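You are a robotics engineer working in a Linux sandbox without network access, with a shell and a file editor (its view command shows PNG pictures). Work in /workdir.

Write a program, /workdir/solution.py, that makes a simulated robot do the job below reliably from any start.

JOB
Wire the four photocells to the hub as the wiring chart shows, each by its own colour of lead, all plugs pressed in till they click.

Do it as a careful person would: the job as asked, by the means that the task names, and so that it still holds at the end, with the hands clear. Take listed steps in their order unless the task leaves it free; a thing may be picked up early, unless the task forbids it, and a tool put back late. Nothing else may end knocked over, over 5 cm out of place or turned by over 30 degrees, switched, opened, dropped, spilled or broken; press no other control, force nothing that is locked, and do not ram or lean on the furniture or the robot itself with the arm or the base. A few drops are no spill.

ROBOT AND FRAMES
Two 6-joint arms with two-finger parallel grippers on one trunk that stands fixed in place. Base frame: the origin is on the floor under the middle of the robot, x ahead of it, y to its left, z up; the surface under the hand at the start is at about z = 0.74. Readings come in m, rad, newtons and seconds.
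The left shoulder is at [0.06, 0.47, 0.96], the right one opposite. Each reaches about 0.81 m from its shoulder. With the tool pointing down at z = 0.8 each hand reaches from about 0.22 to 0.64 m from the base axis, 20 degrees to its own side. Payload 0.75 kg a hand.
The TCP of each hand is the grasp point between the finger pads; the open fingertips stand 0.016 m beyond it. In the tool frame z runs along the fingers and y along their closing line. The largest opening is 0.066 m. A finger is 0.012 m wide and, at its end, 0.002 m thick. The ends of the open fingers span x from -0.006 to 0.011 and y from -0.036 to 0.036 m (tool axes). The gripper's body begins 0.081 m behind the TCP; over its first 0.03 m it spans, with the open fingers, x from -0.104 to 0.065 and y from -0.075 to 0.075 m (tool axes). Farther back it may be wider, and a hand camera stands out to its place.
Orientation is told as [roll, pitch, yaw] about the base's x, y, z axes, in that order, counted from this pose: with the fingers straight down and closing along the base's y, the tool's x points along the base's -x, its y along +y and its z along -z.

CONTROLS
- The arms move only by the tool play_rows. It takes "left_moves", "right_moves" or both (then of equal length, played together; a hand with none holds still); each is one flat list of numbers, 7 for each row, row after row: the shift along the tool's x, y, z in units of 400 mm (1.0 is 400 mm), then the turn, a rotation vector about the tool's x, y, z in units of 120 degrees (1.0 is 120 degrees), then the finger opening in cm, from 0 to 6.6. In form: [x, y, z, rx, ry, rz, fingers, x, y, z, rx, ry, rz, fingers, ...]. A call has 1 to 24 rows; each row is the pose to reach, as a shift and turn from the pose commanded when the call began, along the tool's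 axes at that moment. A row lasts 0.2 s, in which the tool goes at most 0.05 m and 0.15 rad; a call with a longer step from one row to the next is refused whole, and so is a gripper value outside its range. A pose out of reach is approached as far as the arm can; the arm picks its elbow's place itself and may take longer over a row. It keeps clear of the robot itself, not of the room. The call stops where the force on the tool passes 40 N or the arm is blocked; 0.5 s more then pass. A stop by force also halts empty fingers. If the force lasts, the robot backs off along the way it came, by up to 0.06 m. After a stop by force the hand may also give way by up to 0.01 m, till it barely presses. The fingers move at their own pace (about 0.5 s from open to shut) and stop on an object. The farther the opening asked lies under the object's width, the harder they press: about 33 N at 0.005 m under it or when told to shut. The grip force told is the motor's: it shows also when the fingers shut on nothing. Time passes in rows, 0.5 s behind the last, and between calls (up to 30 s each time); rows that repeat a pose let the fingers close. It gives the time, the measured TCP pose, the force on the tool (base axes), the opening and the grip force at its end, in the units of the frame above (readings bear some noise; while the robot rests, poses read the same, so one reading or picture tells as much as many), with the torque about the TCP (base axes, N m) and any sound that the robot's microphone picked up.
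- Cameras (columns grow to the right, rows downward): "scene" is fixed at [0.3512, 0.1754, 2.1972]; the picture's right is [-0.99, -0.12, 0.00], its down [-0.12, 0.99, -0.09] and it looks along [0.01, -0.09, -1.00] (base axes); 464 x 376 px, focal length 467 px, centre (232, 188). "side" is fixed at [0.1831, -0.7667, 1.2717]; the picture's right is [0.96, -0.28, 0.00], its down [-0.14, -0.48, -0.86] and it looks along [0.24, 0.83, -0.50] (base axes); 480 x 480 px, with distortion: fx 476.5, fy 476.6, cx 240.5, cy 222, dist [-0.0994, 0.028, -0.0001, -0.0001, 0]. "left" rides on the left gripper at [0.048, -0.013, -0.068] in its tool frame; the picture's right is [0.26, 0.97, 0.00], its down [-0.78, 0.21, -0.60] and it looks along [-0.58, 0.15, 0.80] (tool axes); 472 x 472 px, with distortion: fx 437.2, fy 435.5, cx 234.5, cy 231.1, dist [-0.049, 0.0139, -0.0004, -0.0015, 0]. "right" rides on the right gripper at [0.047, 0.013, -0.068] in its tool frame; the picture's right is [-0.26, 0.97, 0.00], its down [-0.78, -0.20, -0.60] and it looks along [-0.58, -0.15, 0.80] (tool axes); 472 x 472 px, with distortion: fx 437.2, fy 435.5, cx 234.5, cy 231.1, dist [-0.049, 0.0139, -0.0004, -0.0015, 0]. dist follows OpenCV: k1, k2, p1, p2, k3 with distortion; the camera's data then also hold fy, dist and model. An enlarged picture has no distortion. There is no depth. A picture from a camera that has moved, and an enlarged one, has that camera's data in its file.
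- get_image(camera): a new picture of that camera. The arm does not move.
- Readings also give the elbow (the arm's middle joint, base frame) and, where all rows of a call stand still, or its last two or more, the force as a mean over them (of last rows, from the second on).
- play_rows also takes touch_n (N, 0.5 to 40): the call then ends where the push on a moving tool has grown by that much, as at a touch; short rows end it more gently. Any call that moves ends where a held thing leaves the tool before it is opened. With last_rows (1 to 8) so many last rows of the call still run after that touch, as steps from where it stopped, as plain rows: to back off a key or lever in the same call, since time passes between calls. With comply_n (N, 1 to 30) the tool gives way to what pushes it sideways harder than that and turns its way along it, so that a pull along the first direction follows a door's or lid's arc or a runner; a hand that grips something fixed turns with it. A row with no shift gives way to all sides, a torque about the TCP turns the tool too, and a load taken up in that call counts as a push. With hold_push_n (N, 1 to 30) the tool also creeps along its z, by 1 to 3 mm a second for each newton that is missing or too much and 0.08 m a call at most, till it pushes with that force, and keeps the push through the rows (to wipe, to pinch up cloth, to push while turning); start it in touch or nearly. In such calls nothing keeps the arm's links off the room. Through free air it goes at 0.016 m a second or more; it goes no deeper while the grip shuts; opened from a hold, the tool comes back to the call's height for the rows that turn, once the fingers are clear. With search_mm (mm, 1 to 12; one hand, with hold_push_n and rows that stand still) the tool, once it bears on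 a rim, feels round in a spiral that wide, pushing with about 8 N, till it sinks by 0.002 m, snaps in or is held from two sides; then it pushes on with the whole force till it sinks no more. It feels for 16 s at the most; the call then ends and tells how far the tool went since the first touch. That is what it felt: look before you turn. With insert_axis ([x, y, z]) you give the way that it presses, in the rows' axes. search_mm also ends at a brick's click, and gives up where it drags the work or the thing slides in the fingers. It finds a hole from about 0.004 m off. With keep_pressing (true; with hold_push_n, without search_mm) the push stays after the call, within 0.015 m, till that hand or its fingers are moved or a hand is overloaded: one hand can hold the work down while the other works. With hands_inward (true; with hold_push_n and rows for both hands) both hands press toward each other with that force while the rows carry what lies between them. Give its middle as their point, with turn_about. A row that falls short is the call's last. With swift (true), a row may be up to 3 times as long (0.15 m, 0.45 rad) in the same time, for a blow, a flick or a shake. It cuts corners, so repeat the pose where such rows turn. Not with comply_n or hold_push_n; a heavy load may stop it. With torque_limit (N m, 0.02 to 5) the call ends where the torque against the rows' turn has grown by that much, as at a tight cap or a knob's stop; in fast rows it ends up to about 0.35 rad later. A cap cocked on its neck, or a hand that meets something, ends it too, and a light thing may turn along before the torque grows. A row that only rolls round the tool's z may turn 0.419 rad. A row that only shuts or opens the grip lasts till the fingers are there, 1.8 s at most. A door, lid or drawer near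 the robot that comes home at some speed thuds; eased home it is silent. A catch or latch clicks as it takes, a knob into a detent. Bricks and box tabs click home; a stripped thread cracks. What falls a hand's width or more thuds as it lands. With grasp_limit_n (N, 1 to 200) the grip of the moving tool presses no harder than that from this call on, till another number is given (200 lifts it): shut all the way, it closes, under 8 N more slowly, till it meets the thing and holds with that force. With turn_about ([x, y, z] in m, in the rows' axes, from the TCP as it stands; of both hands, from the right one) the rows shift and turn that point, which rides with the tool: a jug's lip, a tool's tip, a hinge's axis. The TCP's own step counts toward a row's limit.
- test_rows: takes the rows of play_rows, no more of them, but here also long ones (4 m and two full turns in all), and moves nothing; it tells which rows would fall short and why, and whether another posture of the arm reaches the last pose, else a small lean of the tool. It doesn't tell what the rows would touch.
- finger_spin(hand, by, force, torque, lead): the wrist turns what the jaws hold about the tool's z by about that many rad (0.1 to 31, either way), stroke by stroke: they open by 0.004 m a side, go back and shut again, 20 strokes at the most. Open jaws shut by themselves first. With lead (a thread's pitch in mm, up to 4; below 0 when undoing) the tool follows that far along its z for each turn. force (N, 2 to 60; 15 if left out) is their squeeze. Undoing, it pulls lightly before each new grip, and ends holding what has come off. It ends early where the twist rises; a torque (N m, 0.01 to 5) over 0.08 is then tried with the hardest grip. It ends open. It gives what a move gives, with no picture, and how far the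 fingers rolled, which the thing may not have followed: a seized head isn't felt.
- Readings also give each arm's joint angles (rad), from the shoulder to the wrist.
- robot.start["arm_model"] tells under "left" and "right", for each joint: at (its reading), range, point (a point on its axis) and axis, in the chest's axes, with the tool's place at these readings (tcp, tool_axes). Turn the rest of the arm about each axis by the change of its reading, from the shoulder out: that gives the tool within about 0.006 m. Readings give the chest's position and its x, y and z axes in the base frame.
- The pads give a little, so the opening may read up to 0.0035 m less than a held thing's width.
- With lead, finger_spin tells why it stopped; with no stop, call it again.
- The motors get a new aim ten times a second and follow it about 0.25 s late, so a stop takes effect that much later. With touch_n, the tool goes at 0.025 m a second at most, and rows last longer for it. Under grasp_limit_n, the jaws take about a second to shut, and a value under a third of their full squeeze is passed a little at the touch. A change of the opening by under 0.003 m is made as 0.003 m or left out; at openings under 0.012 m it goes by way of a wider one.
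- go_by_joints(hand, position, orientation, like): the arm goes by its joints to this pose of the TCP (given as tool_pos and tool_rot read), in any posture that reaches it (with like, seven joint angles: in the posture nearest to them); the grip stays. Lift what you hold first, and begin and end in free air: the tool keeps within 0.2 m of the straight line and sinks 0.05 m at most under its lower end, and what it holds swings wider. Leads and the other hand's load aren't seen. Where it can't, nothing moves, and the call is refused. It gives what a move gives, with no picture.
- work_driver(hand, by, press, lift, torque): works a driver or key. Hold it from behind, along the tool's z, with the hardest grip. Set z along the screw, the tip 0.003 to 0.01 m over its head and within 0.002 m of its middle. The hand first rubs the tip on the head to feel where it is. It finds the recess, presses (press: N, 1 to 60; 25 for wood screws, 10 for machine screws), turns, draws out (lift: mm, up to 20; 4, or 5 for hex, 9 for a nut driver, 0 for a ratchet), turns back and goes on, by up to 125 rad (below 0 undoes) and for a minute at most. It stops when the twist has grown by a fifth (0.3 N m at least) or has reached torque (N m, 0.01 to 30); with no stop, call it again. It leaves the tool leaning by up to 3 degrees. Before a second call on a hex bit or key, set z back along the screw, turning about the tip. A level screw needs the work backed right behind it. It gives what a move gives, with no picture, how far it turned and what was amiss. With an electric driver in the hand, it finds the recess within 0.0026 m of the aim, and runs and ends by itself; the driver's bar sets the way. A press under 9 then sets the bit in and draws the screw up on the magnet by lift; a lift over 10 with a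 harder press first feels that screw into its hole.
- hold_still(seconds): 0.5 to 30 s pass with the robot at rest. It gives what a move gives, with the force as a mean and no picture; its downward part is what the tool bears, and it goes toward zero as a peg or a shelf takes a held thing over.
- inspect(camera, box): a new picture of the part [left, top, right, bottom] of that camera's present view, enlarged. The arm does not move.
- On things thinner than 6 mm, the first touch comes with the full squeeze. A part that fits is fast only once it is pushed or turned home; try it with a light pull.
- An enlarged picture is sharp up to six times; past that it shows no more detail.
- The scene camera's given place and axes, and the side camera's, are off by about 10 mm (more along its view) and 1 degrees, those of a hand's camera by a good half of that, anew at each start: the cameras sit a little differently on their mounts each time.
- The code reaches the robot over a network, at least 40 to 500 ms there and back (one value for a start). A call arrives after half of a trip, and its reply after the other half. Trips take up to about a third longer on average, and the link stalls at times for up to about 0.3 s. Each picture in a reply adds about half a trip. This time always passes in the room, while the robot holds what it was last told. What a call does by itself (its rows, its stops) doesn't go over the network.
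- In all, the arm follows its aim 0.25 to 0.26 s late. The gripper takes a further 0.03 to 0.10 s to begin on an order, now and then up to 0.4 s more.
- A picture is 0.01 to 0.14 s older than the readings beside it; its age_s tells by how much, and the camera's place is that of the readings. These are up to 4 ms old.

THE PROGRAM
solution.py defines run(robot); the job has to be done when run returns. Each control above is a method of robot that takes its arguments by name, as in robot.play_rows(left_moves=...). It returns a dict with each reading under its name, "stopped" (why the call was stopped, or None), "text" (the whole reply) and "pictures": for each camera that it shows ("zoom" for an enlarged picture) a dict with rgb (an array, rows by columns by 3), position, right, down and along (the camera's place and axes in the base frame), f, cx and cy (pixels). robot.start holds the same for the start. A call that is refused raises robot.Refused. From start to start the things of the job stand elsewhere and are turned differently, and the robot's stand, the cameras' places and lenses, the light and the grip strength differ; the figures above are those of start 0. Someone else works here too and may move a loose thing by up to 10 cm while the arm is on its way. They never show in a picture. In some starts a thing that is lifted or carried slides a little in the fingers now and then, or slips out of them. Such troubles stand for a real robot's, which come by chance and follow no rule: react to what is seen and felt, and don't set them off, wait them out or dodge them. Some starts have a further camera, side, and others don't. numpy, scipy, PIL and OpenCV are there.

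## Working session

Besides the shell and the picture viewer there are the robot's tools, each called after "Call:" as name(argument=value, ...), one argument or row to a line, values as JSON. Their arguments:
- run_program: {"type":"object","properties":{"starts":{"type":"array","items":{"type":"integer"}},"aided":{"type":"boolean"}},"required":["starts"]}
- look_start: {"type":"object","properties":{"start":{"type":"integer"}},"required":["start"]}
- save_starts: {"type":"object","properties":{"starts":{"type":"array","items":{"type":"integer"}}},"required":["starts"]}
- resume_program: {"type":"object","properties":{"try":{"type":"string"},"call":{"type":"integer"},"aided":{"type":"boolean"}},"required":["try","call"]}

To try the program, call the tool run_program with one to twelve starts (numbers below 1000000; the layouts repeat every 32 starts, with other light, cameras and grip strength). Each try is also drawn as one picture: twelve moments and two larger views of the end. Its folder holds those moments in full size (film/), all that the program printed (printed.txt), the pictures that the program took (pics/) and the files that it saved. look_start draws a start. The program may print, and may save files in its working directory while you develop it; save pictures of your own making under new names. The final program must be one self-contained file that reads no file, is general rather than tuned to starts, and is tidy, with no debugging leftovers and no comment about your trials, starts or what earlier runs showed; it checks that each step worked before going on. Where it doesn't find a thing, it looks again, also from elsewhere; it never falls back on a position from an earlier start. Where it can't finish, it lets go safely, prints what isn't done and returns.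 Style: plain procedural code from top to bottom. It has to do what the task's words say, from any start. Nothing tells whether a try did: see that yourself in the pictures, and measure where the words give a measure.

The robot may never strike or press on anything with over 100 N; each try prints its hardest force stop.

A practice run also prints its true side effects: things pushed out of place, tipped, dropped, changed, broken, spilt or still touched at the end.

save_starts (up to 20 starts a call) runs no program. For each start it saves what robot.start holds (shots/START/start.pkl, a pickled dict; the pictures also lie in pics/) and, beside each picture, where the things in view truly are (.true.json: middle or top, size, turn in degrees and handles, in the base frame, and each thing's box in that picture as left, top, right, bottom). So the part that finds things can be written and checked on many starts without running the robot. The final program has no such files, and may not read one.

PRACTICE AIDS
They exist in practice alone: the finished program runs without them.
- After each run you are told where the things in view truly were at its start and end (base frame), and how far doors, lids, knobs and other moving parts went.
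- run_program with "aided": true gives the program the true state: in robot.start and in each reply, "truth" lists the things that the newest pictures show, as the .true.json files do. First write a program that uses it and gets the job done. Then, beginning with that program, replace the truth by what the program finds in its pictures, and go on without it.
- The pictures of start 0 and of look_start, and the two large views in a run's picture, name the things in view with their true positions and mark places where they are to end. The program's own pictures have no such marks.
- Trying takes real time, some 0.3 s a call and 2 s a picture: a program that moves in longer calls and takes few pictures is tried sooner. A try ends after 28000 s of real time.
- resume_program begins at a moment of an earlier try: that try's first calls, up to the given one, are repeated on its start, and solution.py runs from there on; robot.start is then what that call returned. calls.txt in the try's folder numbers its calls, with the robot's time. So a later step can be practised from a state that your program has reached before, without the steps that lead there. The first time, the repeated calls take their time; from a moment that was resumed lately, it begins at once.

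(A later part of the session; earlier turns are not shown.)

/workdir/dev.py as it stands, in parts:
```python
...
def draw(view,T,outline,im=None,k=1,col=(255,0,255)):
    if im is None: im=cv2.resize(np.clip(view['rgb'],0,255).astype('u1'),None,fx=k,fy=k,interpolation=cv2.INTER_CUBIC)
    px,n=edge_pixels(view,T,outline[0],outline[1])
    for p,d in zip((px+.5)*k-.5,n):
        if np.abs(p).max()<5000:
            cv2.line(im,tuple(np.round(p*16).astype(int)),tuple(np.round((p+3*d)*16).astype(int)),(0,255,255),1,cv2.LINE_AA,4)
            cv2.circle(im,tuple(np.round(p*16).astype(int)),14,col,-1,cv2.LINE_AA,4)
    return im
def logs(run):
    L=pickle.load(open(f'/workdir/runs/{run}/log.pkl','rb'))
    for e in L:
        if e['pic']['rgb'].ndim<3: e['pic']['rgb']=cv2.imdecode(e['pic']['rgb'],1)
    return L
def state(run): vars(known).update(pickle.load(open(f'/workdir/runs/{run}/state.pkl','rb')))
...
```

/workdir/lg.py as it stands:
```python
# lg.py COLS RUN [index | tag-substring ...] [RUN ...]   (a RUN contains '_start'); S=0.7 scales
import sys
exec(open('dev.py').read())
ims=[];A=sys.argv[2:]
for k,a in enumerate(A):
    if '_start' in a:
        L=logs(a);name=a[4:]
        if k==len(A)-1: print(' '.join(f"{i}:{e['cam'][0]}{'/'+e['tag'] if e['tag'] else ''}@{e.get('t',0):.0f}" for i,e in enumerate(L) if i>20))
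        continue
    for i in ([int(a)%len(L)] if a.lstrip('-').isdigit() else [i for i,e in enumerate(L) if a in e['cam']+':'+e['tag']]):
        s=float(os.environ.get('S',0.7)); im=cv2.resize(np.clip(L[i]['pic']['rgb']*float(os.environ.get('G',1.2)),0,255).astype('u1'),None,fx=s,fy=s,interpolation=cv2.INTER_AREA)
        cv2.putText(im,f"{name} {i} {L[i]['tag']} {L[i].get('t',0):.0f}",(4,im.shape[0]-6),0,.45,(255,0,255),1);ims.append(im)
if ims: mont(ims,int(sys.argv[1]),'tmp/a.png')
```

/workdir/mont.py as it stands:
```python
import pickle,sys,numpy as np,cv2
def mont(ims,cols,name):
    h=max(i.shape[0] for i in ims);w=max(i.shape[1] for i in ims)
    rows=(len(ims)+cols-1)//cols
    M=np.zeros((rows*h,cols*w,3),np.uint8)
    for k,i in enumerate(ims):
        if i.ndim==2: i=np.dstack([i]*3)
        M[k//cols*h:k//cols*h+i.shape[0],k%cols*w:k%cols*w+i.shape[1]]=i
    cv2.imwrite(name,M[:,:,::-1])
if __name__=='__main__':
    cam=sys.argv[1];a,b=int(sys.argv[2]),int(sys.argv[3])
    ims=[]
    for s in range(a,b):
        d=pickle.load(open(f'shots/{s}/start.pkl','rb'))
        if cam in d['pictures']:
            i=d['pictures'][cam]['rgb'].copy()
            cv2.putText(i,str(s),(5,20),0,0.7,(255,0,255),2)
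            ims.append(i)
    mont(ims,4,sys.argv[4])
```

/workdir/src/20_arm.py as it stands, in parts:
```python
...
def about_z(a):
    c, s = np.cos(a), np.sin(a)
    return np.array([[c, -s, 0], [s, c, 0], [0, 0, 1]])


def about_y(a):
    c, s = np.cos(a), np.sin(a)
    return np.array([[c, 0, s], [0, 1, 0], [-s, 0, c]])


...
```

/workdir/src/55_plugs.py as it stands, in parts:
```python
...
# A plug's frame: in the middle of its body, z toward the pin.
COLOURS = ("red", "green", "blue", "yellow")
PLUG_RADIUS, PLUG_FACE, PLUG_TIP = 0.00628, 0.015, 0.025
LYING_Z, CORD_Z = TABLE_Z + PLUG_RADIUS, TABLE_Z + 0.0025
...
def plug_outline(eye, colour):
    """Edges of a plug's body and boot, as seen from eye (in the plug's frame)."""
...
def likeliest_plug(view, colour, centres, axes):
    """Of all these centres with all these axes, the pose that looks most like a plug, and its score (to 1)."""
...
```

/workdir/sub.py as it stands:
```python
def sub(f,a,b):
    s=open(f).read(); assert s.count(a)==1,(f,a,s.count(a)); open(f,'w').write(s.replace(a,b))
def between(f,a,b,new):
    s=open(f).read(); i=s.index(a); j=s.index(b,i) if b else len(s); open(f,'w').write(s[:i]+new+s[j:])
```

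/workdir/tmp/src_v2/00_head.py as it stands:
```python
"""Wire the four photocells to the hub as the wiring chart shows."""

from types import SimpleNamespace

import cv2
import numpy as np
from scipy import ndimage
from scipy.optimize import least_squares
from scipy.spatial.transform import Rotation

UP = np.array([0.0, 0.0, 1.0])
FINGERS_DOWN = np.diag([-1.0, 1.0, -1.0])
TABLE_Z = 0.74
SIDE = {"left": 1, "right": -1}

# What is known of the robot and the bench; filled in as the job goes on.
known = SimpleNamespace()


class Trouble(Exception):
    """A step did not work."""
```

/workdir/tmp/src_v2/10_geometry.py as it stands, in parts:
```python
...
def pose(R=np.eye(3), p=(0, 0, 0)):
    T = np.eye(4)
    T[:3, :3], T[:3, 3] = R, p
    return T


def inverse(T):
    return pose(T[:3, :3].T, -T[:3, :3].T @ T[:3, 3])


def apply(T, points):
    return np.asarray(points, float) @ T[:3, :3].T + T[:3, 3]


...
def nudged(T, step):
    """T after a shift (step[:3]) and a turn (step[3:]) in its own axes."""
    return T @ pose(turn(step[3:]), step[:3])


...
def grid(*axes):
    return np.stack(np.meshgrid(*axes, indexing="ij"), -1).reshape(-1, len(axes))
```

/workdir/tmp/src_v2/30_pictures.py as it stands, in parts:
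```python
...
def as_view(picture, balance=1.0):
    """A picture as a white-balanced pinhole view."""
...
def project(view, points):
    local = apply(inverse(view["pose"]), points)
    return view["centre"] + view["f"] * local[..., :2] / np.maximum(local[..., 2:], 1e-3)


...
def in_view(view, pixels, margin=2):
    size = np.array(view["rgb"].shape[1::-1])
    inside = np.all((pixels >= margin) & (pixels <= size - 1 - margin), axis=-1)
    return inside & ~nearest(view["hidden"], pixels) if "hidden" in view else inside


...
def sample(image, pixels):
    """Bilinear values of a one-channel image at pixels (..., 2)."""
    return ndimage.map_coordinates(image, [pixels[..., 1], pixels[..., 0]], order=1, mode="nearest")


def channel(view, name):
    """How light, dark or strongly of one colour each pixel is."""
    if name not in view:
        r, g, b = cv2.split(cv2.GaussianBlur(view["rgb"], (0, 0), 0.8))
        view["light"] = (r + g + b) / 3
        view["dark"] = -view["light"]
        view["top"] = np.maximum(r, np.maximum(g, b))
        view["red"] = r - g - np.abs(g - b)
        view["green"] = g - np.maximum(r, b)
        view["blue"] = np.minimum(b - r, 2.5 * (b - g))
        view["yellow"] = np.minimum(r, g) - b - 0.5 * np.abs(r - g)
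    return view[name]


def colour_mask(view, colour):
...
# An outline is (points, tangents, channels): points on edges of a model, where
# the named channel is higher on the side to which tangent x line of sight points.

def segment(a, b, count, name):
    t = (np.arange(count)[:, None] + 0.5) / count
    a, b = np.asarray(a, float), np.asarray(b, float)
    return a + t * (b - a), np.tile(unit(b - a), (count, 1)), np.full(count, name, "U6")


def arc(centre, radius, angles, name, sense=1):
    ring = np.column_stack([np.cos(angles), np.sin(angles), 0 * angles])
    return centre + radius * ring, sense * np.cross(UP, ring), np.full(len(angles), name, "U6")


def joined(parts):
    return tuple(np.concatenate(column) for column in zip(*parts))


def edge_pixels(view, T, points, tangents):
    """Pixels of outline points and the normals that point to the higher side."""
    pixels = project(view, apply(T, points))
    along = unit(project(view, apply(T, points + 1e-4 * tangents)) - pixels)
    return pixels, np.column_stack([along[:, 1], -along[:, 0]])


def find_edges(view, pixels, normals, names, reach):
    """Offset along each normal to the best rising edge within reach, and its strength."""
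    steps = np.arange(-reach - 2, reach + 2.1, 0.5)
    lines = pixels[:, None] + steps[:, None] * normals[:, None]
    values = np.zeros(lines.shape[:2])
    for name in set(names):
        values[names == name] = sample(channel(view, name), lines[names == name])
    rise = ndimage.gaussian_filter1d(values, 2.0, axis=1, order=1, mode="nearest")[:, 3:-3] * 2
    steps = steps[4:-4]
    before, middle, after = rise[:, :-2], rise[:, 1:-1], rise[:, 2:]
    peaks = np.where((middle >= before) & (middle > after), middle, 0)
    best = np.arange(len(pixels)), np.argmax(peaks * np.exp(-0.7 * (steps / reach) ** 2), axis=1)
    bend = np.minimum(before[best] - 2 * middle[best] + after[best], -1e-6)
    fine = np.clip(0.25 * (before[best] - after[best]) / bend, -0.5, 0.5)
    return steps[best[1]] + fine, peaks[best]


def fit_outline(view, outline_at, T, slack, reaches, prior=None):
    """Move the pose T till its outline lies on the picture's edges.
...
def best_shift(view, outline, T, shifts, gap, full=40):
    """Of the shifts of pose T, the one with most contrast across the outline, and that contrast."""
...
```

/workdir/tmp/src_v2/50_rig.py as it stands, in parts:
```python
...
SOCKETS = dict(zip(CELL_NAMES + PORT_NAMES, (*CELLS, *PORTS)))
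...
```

View /workdir/tmp/a.png

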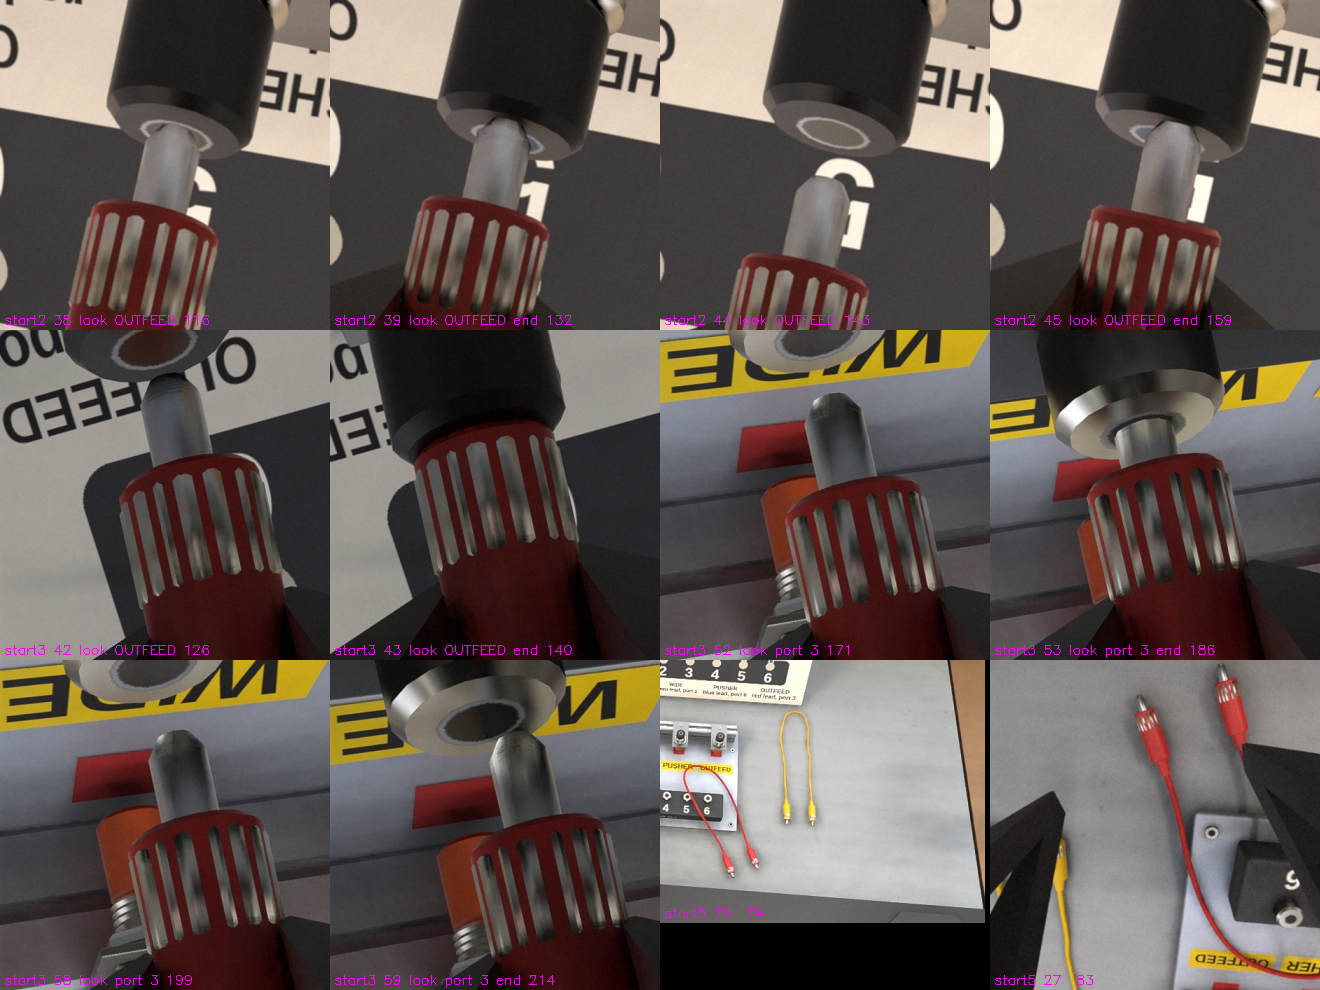

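```bash
cd /workdir
cat > tmp/t.py <<'E'
exec(open('dev.py').read())
ims=[]
for run,h,idx in (('020_start2','left',[(37,0),(38,'OUTFEED'),(39,'OUTFEED')]),('020_start3','right',[(41,0),(42,'OUTFEED'),(52,'port 3')])):
  state(run);L=logs(run)
  for i,s in idx:
    e=L[i];v=as_view(e['pic'],known.balance[h]); T=e['tool'][h]; v['pose']=T@known.mount[h]
    P=T@e['held'][h]; eye=apply(inverse(P),v['pose'][:3,3])
    im=draw(v,P,joined([plug_outline(eye,'blue'),arc(PLUG_TIP*UP,0.0013,np.arange(8)*np.pi/4,'dark')]))
    if s:
        c=SOCKETS[s]*[1,1,0]+[0,0,.074 if s[0]!='p' else .038];A=np.arange(24)*np.pi/12
        im=draw(v,known.rig,joined([arc(c,.0033,A,'dark'),arc(c-.0015*UP,.0077,A,'dark')]),im,col=(0,255,0))
    ims.append(im)
mont(ims,3,'tmp/a.png')
E
python tmp/t.py
```

```text
(no output)
```

View /workdir/tmp/a.png

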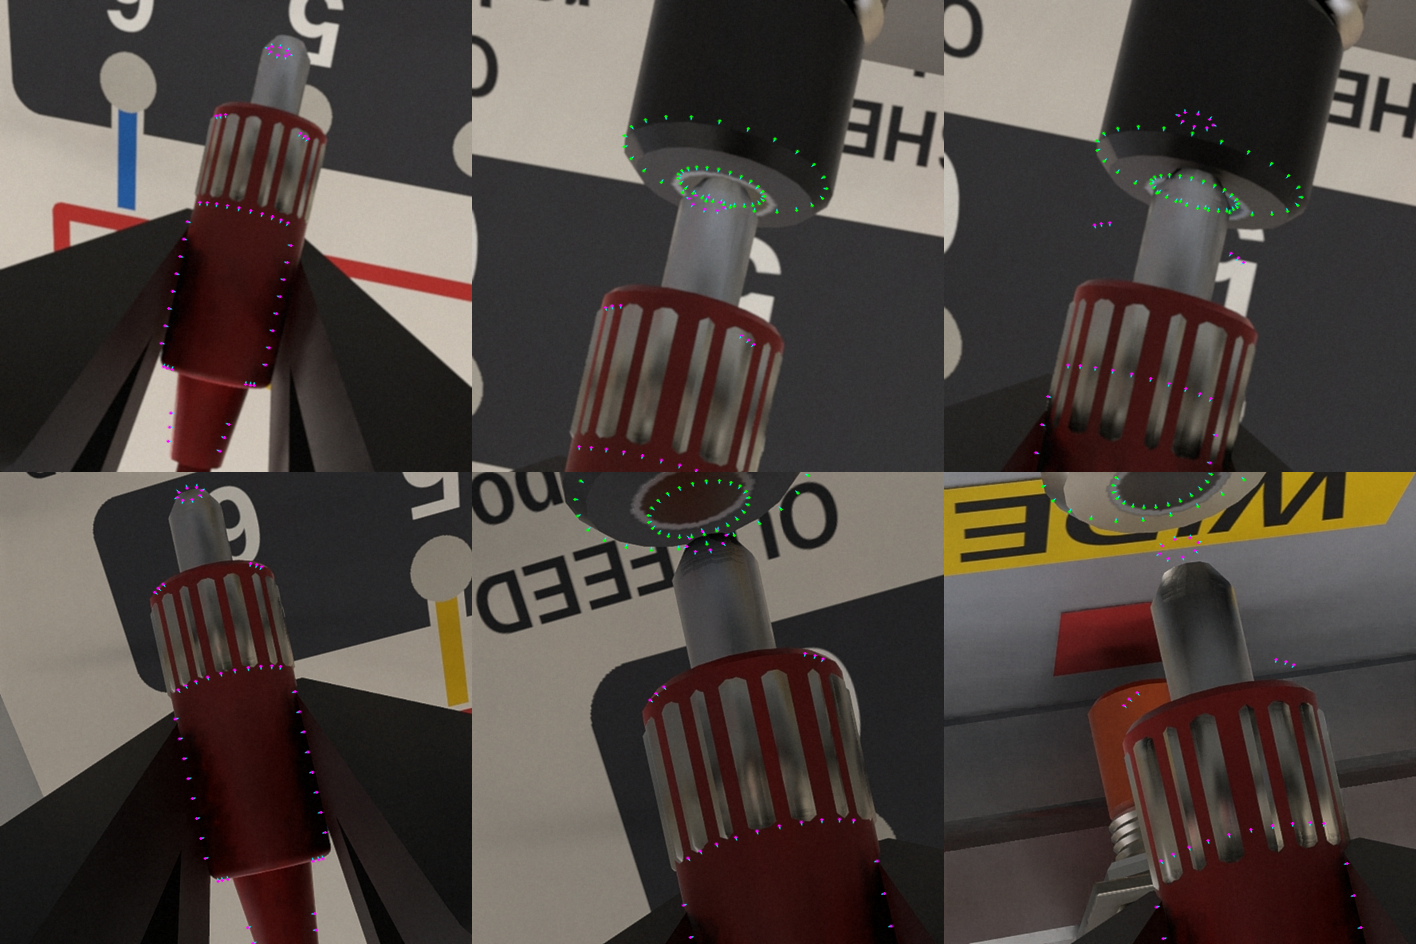

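```bash
cd /workdir && python - <<'E'
from sub import *
f='src/30_pictures.py'
sub(f,'''    values = np.zeros(lines.shape[:2])
    for name in set(names):
        values[names == name] = sample(channel(view, name), lines[names == name])
    rise = ndimage.gaussian_filter1d(values, 2.0, axis=1, order=1, mode="nearest")[:, 3:-3] * 2
    steps = steps[4:-4]
''','''    rise = np.zeros(lines.shape[:2])
    for name in set(names):
        slopes = [2 * ndimage.gaussian_filter1d(sample(channel(view, part), lines[names == name]), 2.0, order=1,
                                                mode="nearest") for part in ("rgb" if name == "any" else [name])]
        rise[names == name] = np.sqrt(np.mean(np.square(slopes), axis=0)) if name == "any" else slopes[0]
    rise, steps = rise[:, 3:-3], steps[4:-4]
''')
sub(f,'''        view["light"] = (r + g + b) / 3
''','''        view.update(zip("rgb", 16 * np.sqrt(np.maximum([r, g, b], 0) + 4)))
        view["light"] = (r + g + b) / 3
''')
sub(f,'''0.5 * np.abs(r - g)
''','''0.5 * np.abs(r - g)
        for colour in COLOURS:
            view[colour + " tint"] = 200 * view[colour] / (view["top"] + 25)
''')
sub(f,'''# the named channel is higher on the side to which tangent x line of sight points.''','''# the named channel is higher on the side to which tangent x line of sight points
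# ("any" takes any change across the edge).''')
s=open(f).read().replace('"U6"','"U12"');open(f,'w').write(s)
sub('src/55_plugs.py','''COLOURS = ("red", "green", "blue", "yellow")
''','')
sub('src/00_head.py','''SIDE = {"left": 1, "right": -1}
''','''SIDE = {"left": 1, "right": -1}
COLOURS = ("red", "green", "blue", "yellow")
''')
sub('src/50_rig.py','0.0717','0.074')
E
cat > tmp/pm.py <<'E'
exec(open('dev.py').read())
def outline(eye,colour,D):
    parts,facing=[],np.arctan2(eye[1],eye[0]); tint=colour+' tint'
    for r0,z0,r1,z1,count,name in ((D[0],.0175,D[0],.022,6,'any'),(D[1],.0065,D[1],.0125,5,'any'),(D[2],-.0135,D[2],-.009,3,tint),(D[3],-.024,D[4],-.018,5,tint)):
        for s in (1,-1):
            out=about_z(facing+s*np.arccos(min(1,r0/np.hypot(*eye[:2]))))[:,0]
            parts.append(segment(*[r0*out+z0*UP,r1*out+z1*UP][::s],count,name))
    for z,radius,s,deg,name in ((D[5],D[6],1,np.linspace(-55,55,12),tint),(D[7],D[8],-1,[-66,-58,-50,50,58,66],tint),(D[9],D[10],1,[-30,0,30],'any'),(D[11],.0026,-1,[-62,62],tint)):
        beyond=s*(eye[2]-z)>0
        parts.append(arc(z*UP,radius,facing+np.pi*beyond+np.radians(deg),name,s if beyond else -s))
    parts.append(arc(D[12]*UP,D[1],facing+np.radians(np.linspace(-55,55,14)),tint,-1))
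    return joined(parts)
D=np.array([2.5,6.3,6.28,3.0,3.7,15,5.8,-14.7,5.9,25,1.2,-25,4.75])*1e-3
items=[]
for run,h in (('020_start2','left'),('020_start3','right')):
  state(run)
  for i,e in enumerate(logs(run)):
    if e['tag'].startswith('held') and e['pic']['f']>600:
        v=as_view(e['pic'],known.balance[h]); v['pose']=known.mount[h]; c=e['tag'].split()[1]
        P=e['held'][h]; span=np.arange(-.009,.0091,.001); a0=np.arctan2(P[0,2],P[2,2])+np.radians(np.arange(-16,17,4))
        T,sc=likeliest_plug(v,c,P[:3,3]+grid(span,[0],span),np.c_[np.sin(a0),0*a0,np.cos(a0)])
        items.append([v,c,T,P,sc])
if __name__=='__main__':
  for it in range(3):
    obs=[]
    for x in items:
        v,c,T,P,sc=x
        T,s=fit_outline(v,lambda Q:outline(apply(inverse(Q),v['pose'][:3,3]),c,D),T,[.004]*3+[.1,.1,.001],(14,10,7,5,4) if it==0 else (4,3)); x[2]=T
        o=outline(apply(inverse(T),v['pose'][:3,3]),c,D); px,n=edge_pixels(v,T,o[0],o[1]); off,st=find_edges(v,px,n,o[2],6 if it==0 else 4)
        obs.append((px+off[:,None]*n,n,(st>2)&in_view(v,px)))
        if it==2: print(round(sc,2),round(s,2),1e3*(T[:3,3]-P[:3,3]),T[:3,2]-P[:3,2],1e3*(apply(T,[0,0,.025])-apply(P,[0,0,.025])))
    D0=D.copy()
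    def res(p):
        d=D0+p[:13]*1e-3; r=[p[:13]/1.0,[(d[5]-.015)*1e5,(d[11]+.025)*1e5]]
        for k,(v,c,T,P,sc) in enumerate(items):
            Q=nudged(T,np.r_[p[13+5*k:16+5*k]*1e-3,p[16+5*k:18+5*k]*.05,0]); o=outline(apply(inverse(T),v['pose'][:3,3]),c,d)
            r.append((((project(v,apply(Q,o[0]))-obs[k][0])*obs[k][1]).sum(1))[obs[k][2]])
        return np.concatenate(r)
    f=least_squares(res,np.zeros(13+5*len(items)),loss='soft_l1'); D=D0+f.x[:13]*1e-3; print(D*1e3,np.median(abs(f.fun)))
    for k,x in enumerate(items): p=f.x;x[2]=nudged(x[2],np.r_[p[13+5*k:16+5*k]*1e-3,p[16+5*k:18+5*k]*.05,0])
  mont([draw(v,T,outline(apply(inverse(T),v['pose'][:3,3]),c,D),col=(0,255,0)) for v,c,T,P,sc in [items[k] for k in (1,3,7)]],3,'tmp/a.png')
E
python tmp/pm.py
```

```text
[  2.549    6.4384   6.2595   2.9803   3.6173  15.       6.6359 -14.7749   5.3956  25.3065   1.641  -25.       4.7976] 0.948131815901104
[  2.5992   6.5331   6.2331   2.9643   3.6202  14.9995   7.1884 -14.7168   5.3946  25.8353   1.8025 -24.9995   4.811 ] 0.7688169145934891
0.98 0.4 [-1.4531  0.6821  0.6073] [ 0.0636  0.0028 -0.0992] [ 0.137   0.7511 -1.8737]
0.96 0.63 [ 2.1882  0.5577 -2.3506] [ 0.0216  0.0035 -0.0309] [ 2.7275  0.6442 -3.1223]
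0.89 0.26 [ 4.5092  0.4594 -5.4451] [-0.0887  0.0184  0.1055] [ 2.2906  0.9191 -2.8067]
0.9 0.24 [ 3.3165  0.4639 -5.0043] [-0.0744  0.0136  0.0905] [ 1.4563  0.8051 -2.7429]
0.91 0.4 [2.7072 0.4211 1.7069] [-0.2182 -0.0268  0.2203] [-2.7474 -0.25    7.2134]
0.95 0.38 [2.1205 0.3132 1.2957] [-0.1887 -0.0161  0.198 ] [-2.5979 -0.0884  6.245 ]
0.97 0.46 [-0.5456  0.2975  3.2241] [-0.1704 -0.0201  0.1835] [-4.8055 -0.2052  7.8115]
0.91 0.53 [-2.5439  0.2218  2.4559] [-0.1369 -0.0044  0.1543] [-5.9654  0.1115  6.3146]
0.88 0.57 [-3.1068  0.1301  2.3711] [-0.0366  0.0096  0.0478] [-4.0209  0.371   3.5662]
0.9 0.59 [-2.9137  0.1692  2.6071] [-0.1494 -0.0027  0.1656] [-6.6481  0.1028  6.748 ]
[  2.7197   6.6178   6.1812   3.0015   3.6658  14.9999   7.6366 -14.8396   5.2925  26.3912   1.7925 -25.       4.7625] 0.713283523434211
```

View /workdir/tmp/a.png

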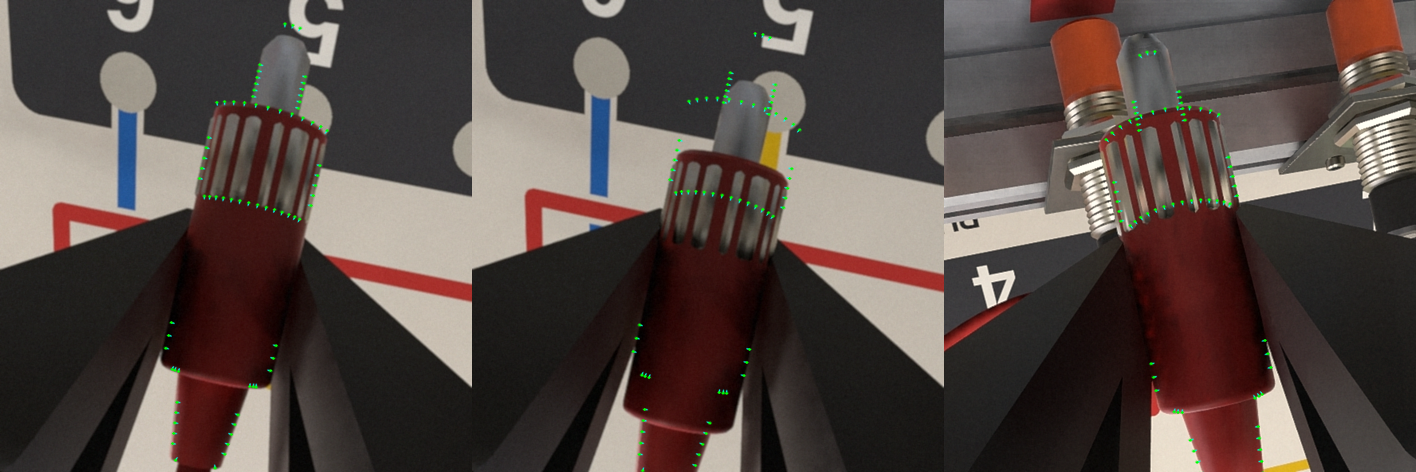

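```bash
cd /workdir && python - <<'E'
from sub import *
f='tmp/pm.py'
between(f,"        P=e['held'][h]; span","        items.append","""        P=e['held'][h]; best=(None,-9); t=time.time()
        for tilt in np.radians(np.arange(-24,25,8)):
            Q=pose(about_y(tilt)@P[:3,:3],P[:3,3]); o=outline(apply(inverse(Q),v['pose'][:3,3]),c,D); o=tuple(x[o[2]!='any'] for x in o)
            ax=Q[:3,2]; sh=grid(np.arange(-.012,.0121,.0005),np.arange(-.009,.0091,.003),[-.0008,0,.0008])@np.array([ax,np.cross([0,1,0],ax),[0,1,0]])
            best=max(best,best_shift(v,o,Q,sh,5,60),key=lambda f:f[1])
        T,sc=best
""")
sub(f,",(D[11],.0026,-1,[-62,62],tint)","")
sub(f,"(14,10,7,5,4)","(8,6,5,4)")
sub(f,"(d[11]+.025)*1e5","(d[7]+.01475)*1e5,(d[10]-.0012)*1e4,(d[6]-.0058)*3e4,(d[8]-.0059)*3e4")
sub(f,"(1,3,7)","(1,3,4,5,7,9)")
E
python tmp/pm.py
```

```text
[  2.7537   6.4271   6.2241   2.9151   3.6312  15.0003   5.7848 -14.7503   5.8976  24.9743   1.2148 -25.       4.6123] 0.7055559233675289
[  2.7931   6.5833   6.1942   2.9033   3.6196  15.0001   5.8002 -14.7501   5.8969  24.7079   1.1654 -25.       4.547 ] 0.5029145628131713
0.81 0.77 [ 2.5794  0.6922 -2.7387] [ 0.0085  0.0085 -0.0119] [ 2.7915  0.905  -3.0364]
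0.79 0.86 [ 2.8394  0.6311 -2.8962] [ 0.0344  0.0084 -0.0506] [ 3.7001  0.8412 -4.1603]
0.72 0.89 [-1.6462  0.6208 -5.6571] [ 0.0168  0.0066 -0.0239] [-1.2256  0.7858 -6.2543]
0.72 0.91 [-1.8024  0.6284 -5.5057] [ 0.0081  0.0071 -0.0114] [-1.5987  0.807  -5.7909]
0.64 0.79 [-0.0003  0.1733  0.8415] [ 0.0013 -0.003  -0.0018] [0.0321 0.0993 0.7962]
0.63 0.83 [0.1354 0.089  0.4213] [-0.0045 -0.001   0.0062] [0.0237 0.0643 0.5752]
0.77 0.79 [-1.7986  0.1517  1.1603] [-0.0031 -0.0058  0.0043] [-1.8766  0.0056  1.2677]
0.75 0.82 [-1.7448  0.1066  1.3357] [ 0.0223 -0.0019 -0.0325] [-1.1861  0.0589  0.5231]
0.7 0.77 [-2.0382  0.1052  1.1151] [ 0.0012  0.0056 -0.0017] [-2.0088  0.2448  1.0734]
0.77 0.84 [-2.0244  0.1108  1.122 ] [-0.0006  0.0039  0.0008] [-2.0388  0.2074  1.1419]
[  2.7978   6.6296   6.1905   2.893    3.6157  15.0002   5.7948 -14.7501   5.8973  24.6445   1.1884 -25.       4.5153] 0.4292868880017874
```

View /workdir/tmp/a.png

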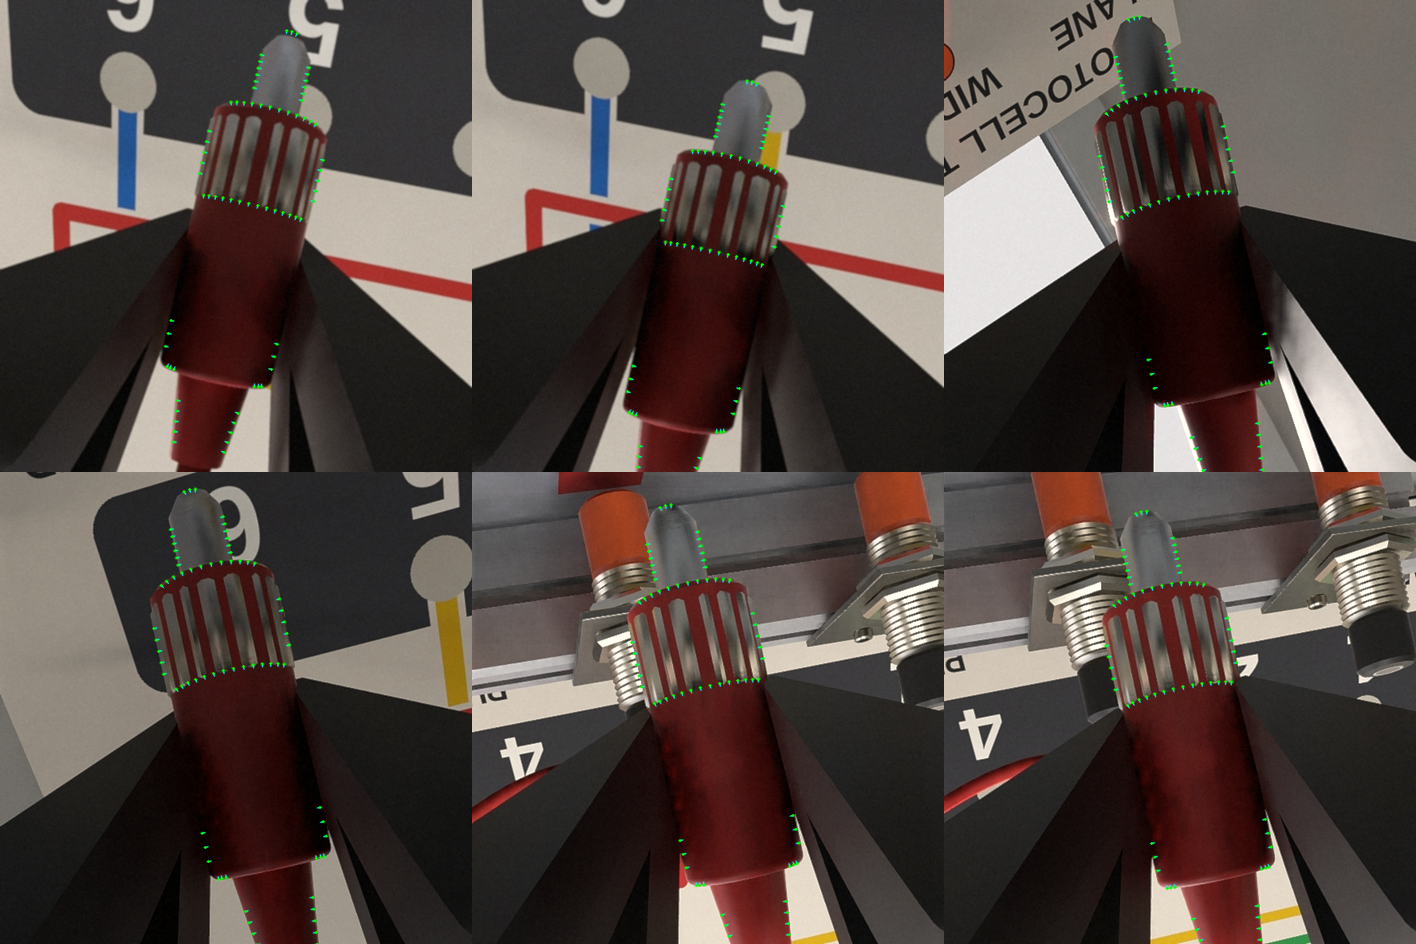

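```bash
cd /workdir && ls && wc -l src/*.py
```

```text
build.sh
dev.py
exp
lg.py
mont.py
mp.py
pics
runs
shots
solution.py
src
start0
sub.py
tmp
   22 src/00_head.py
   66 src/10_geometry.py
  190 src/20_arm.py
  168 src/30_pictures.py
   36 src/40_fingers.py
   28 src/45_cameras.py
  103 src/50_rig.py
  147 src/55_plugs.py
   87 src/60_survey.py
  116 src/65_room.py
  240 src/70_steps.py
 1203 total
```

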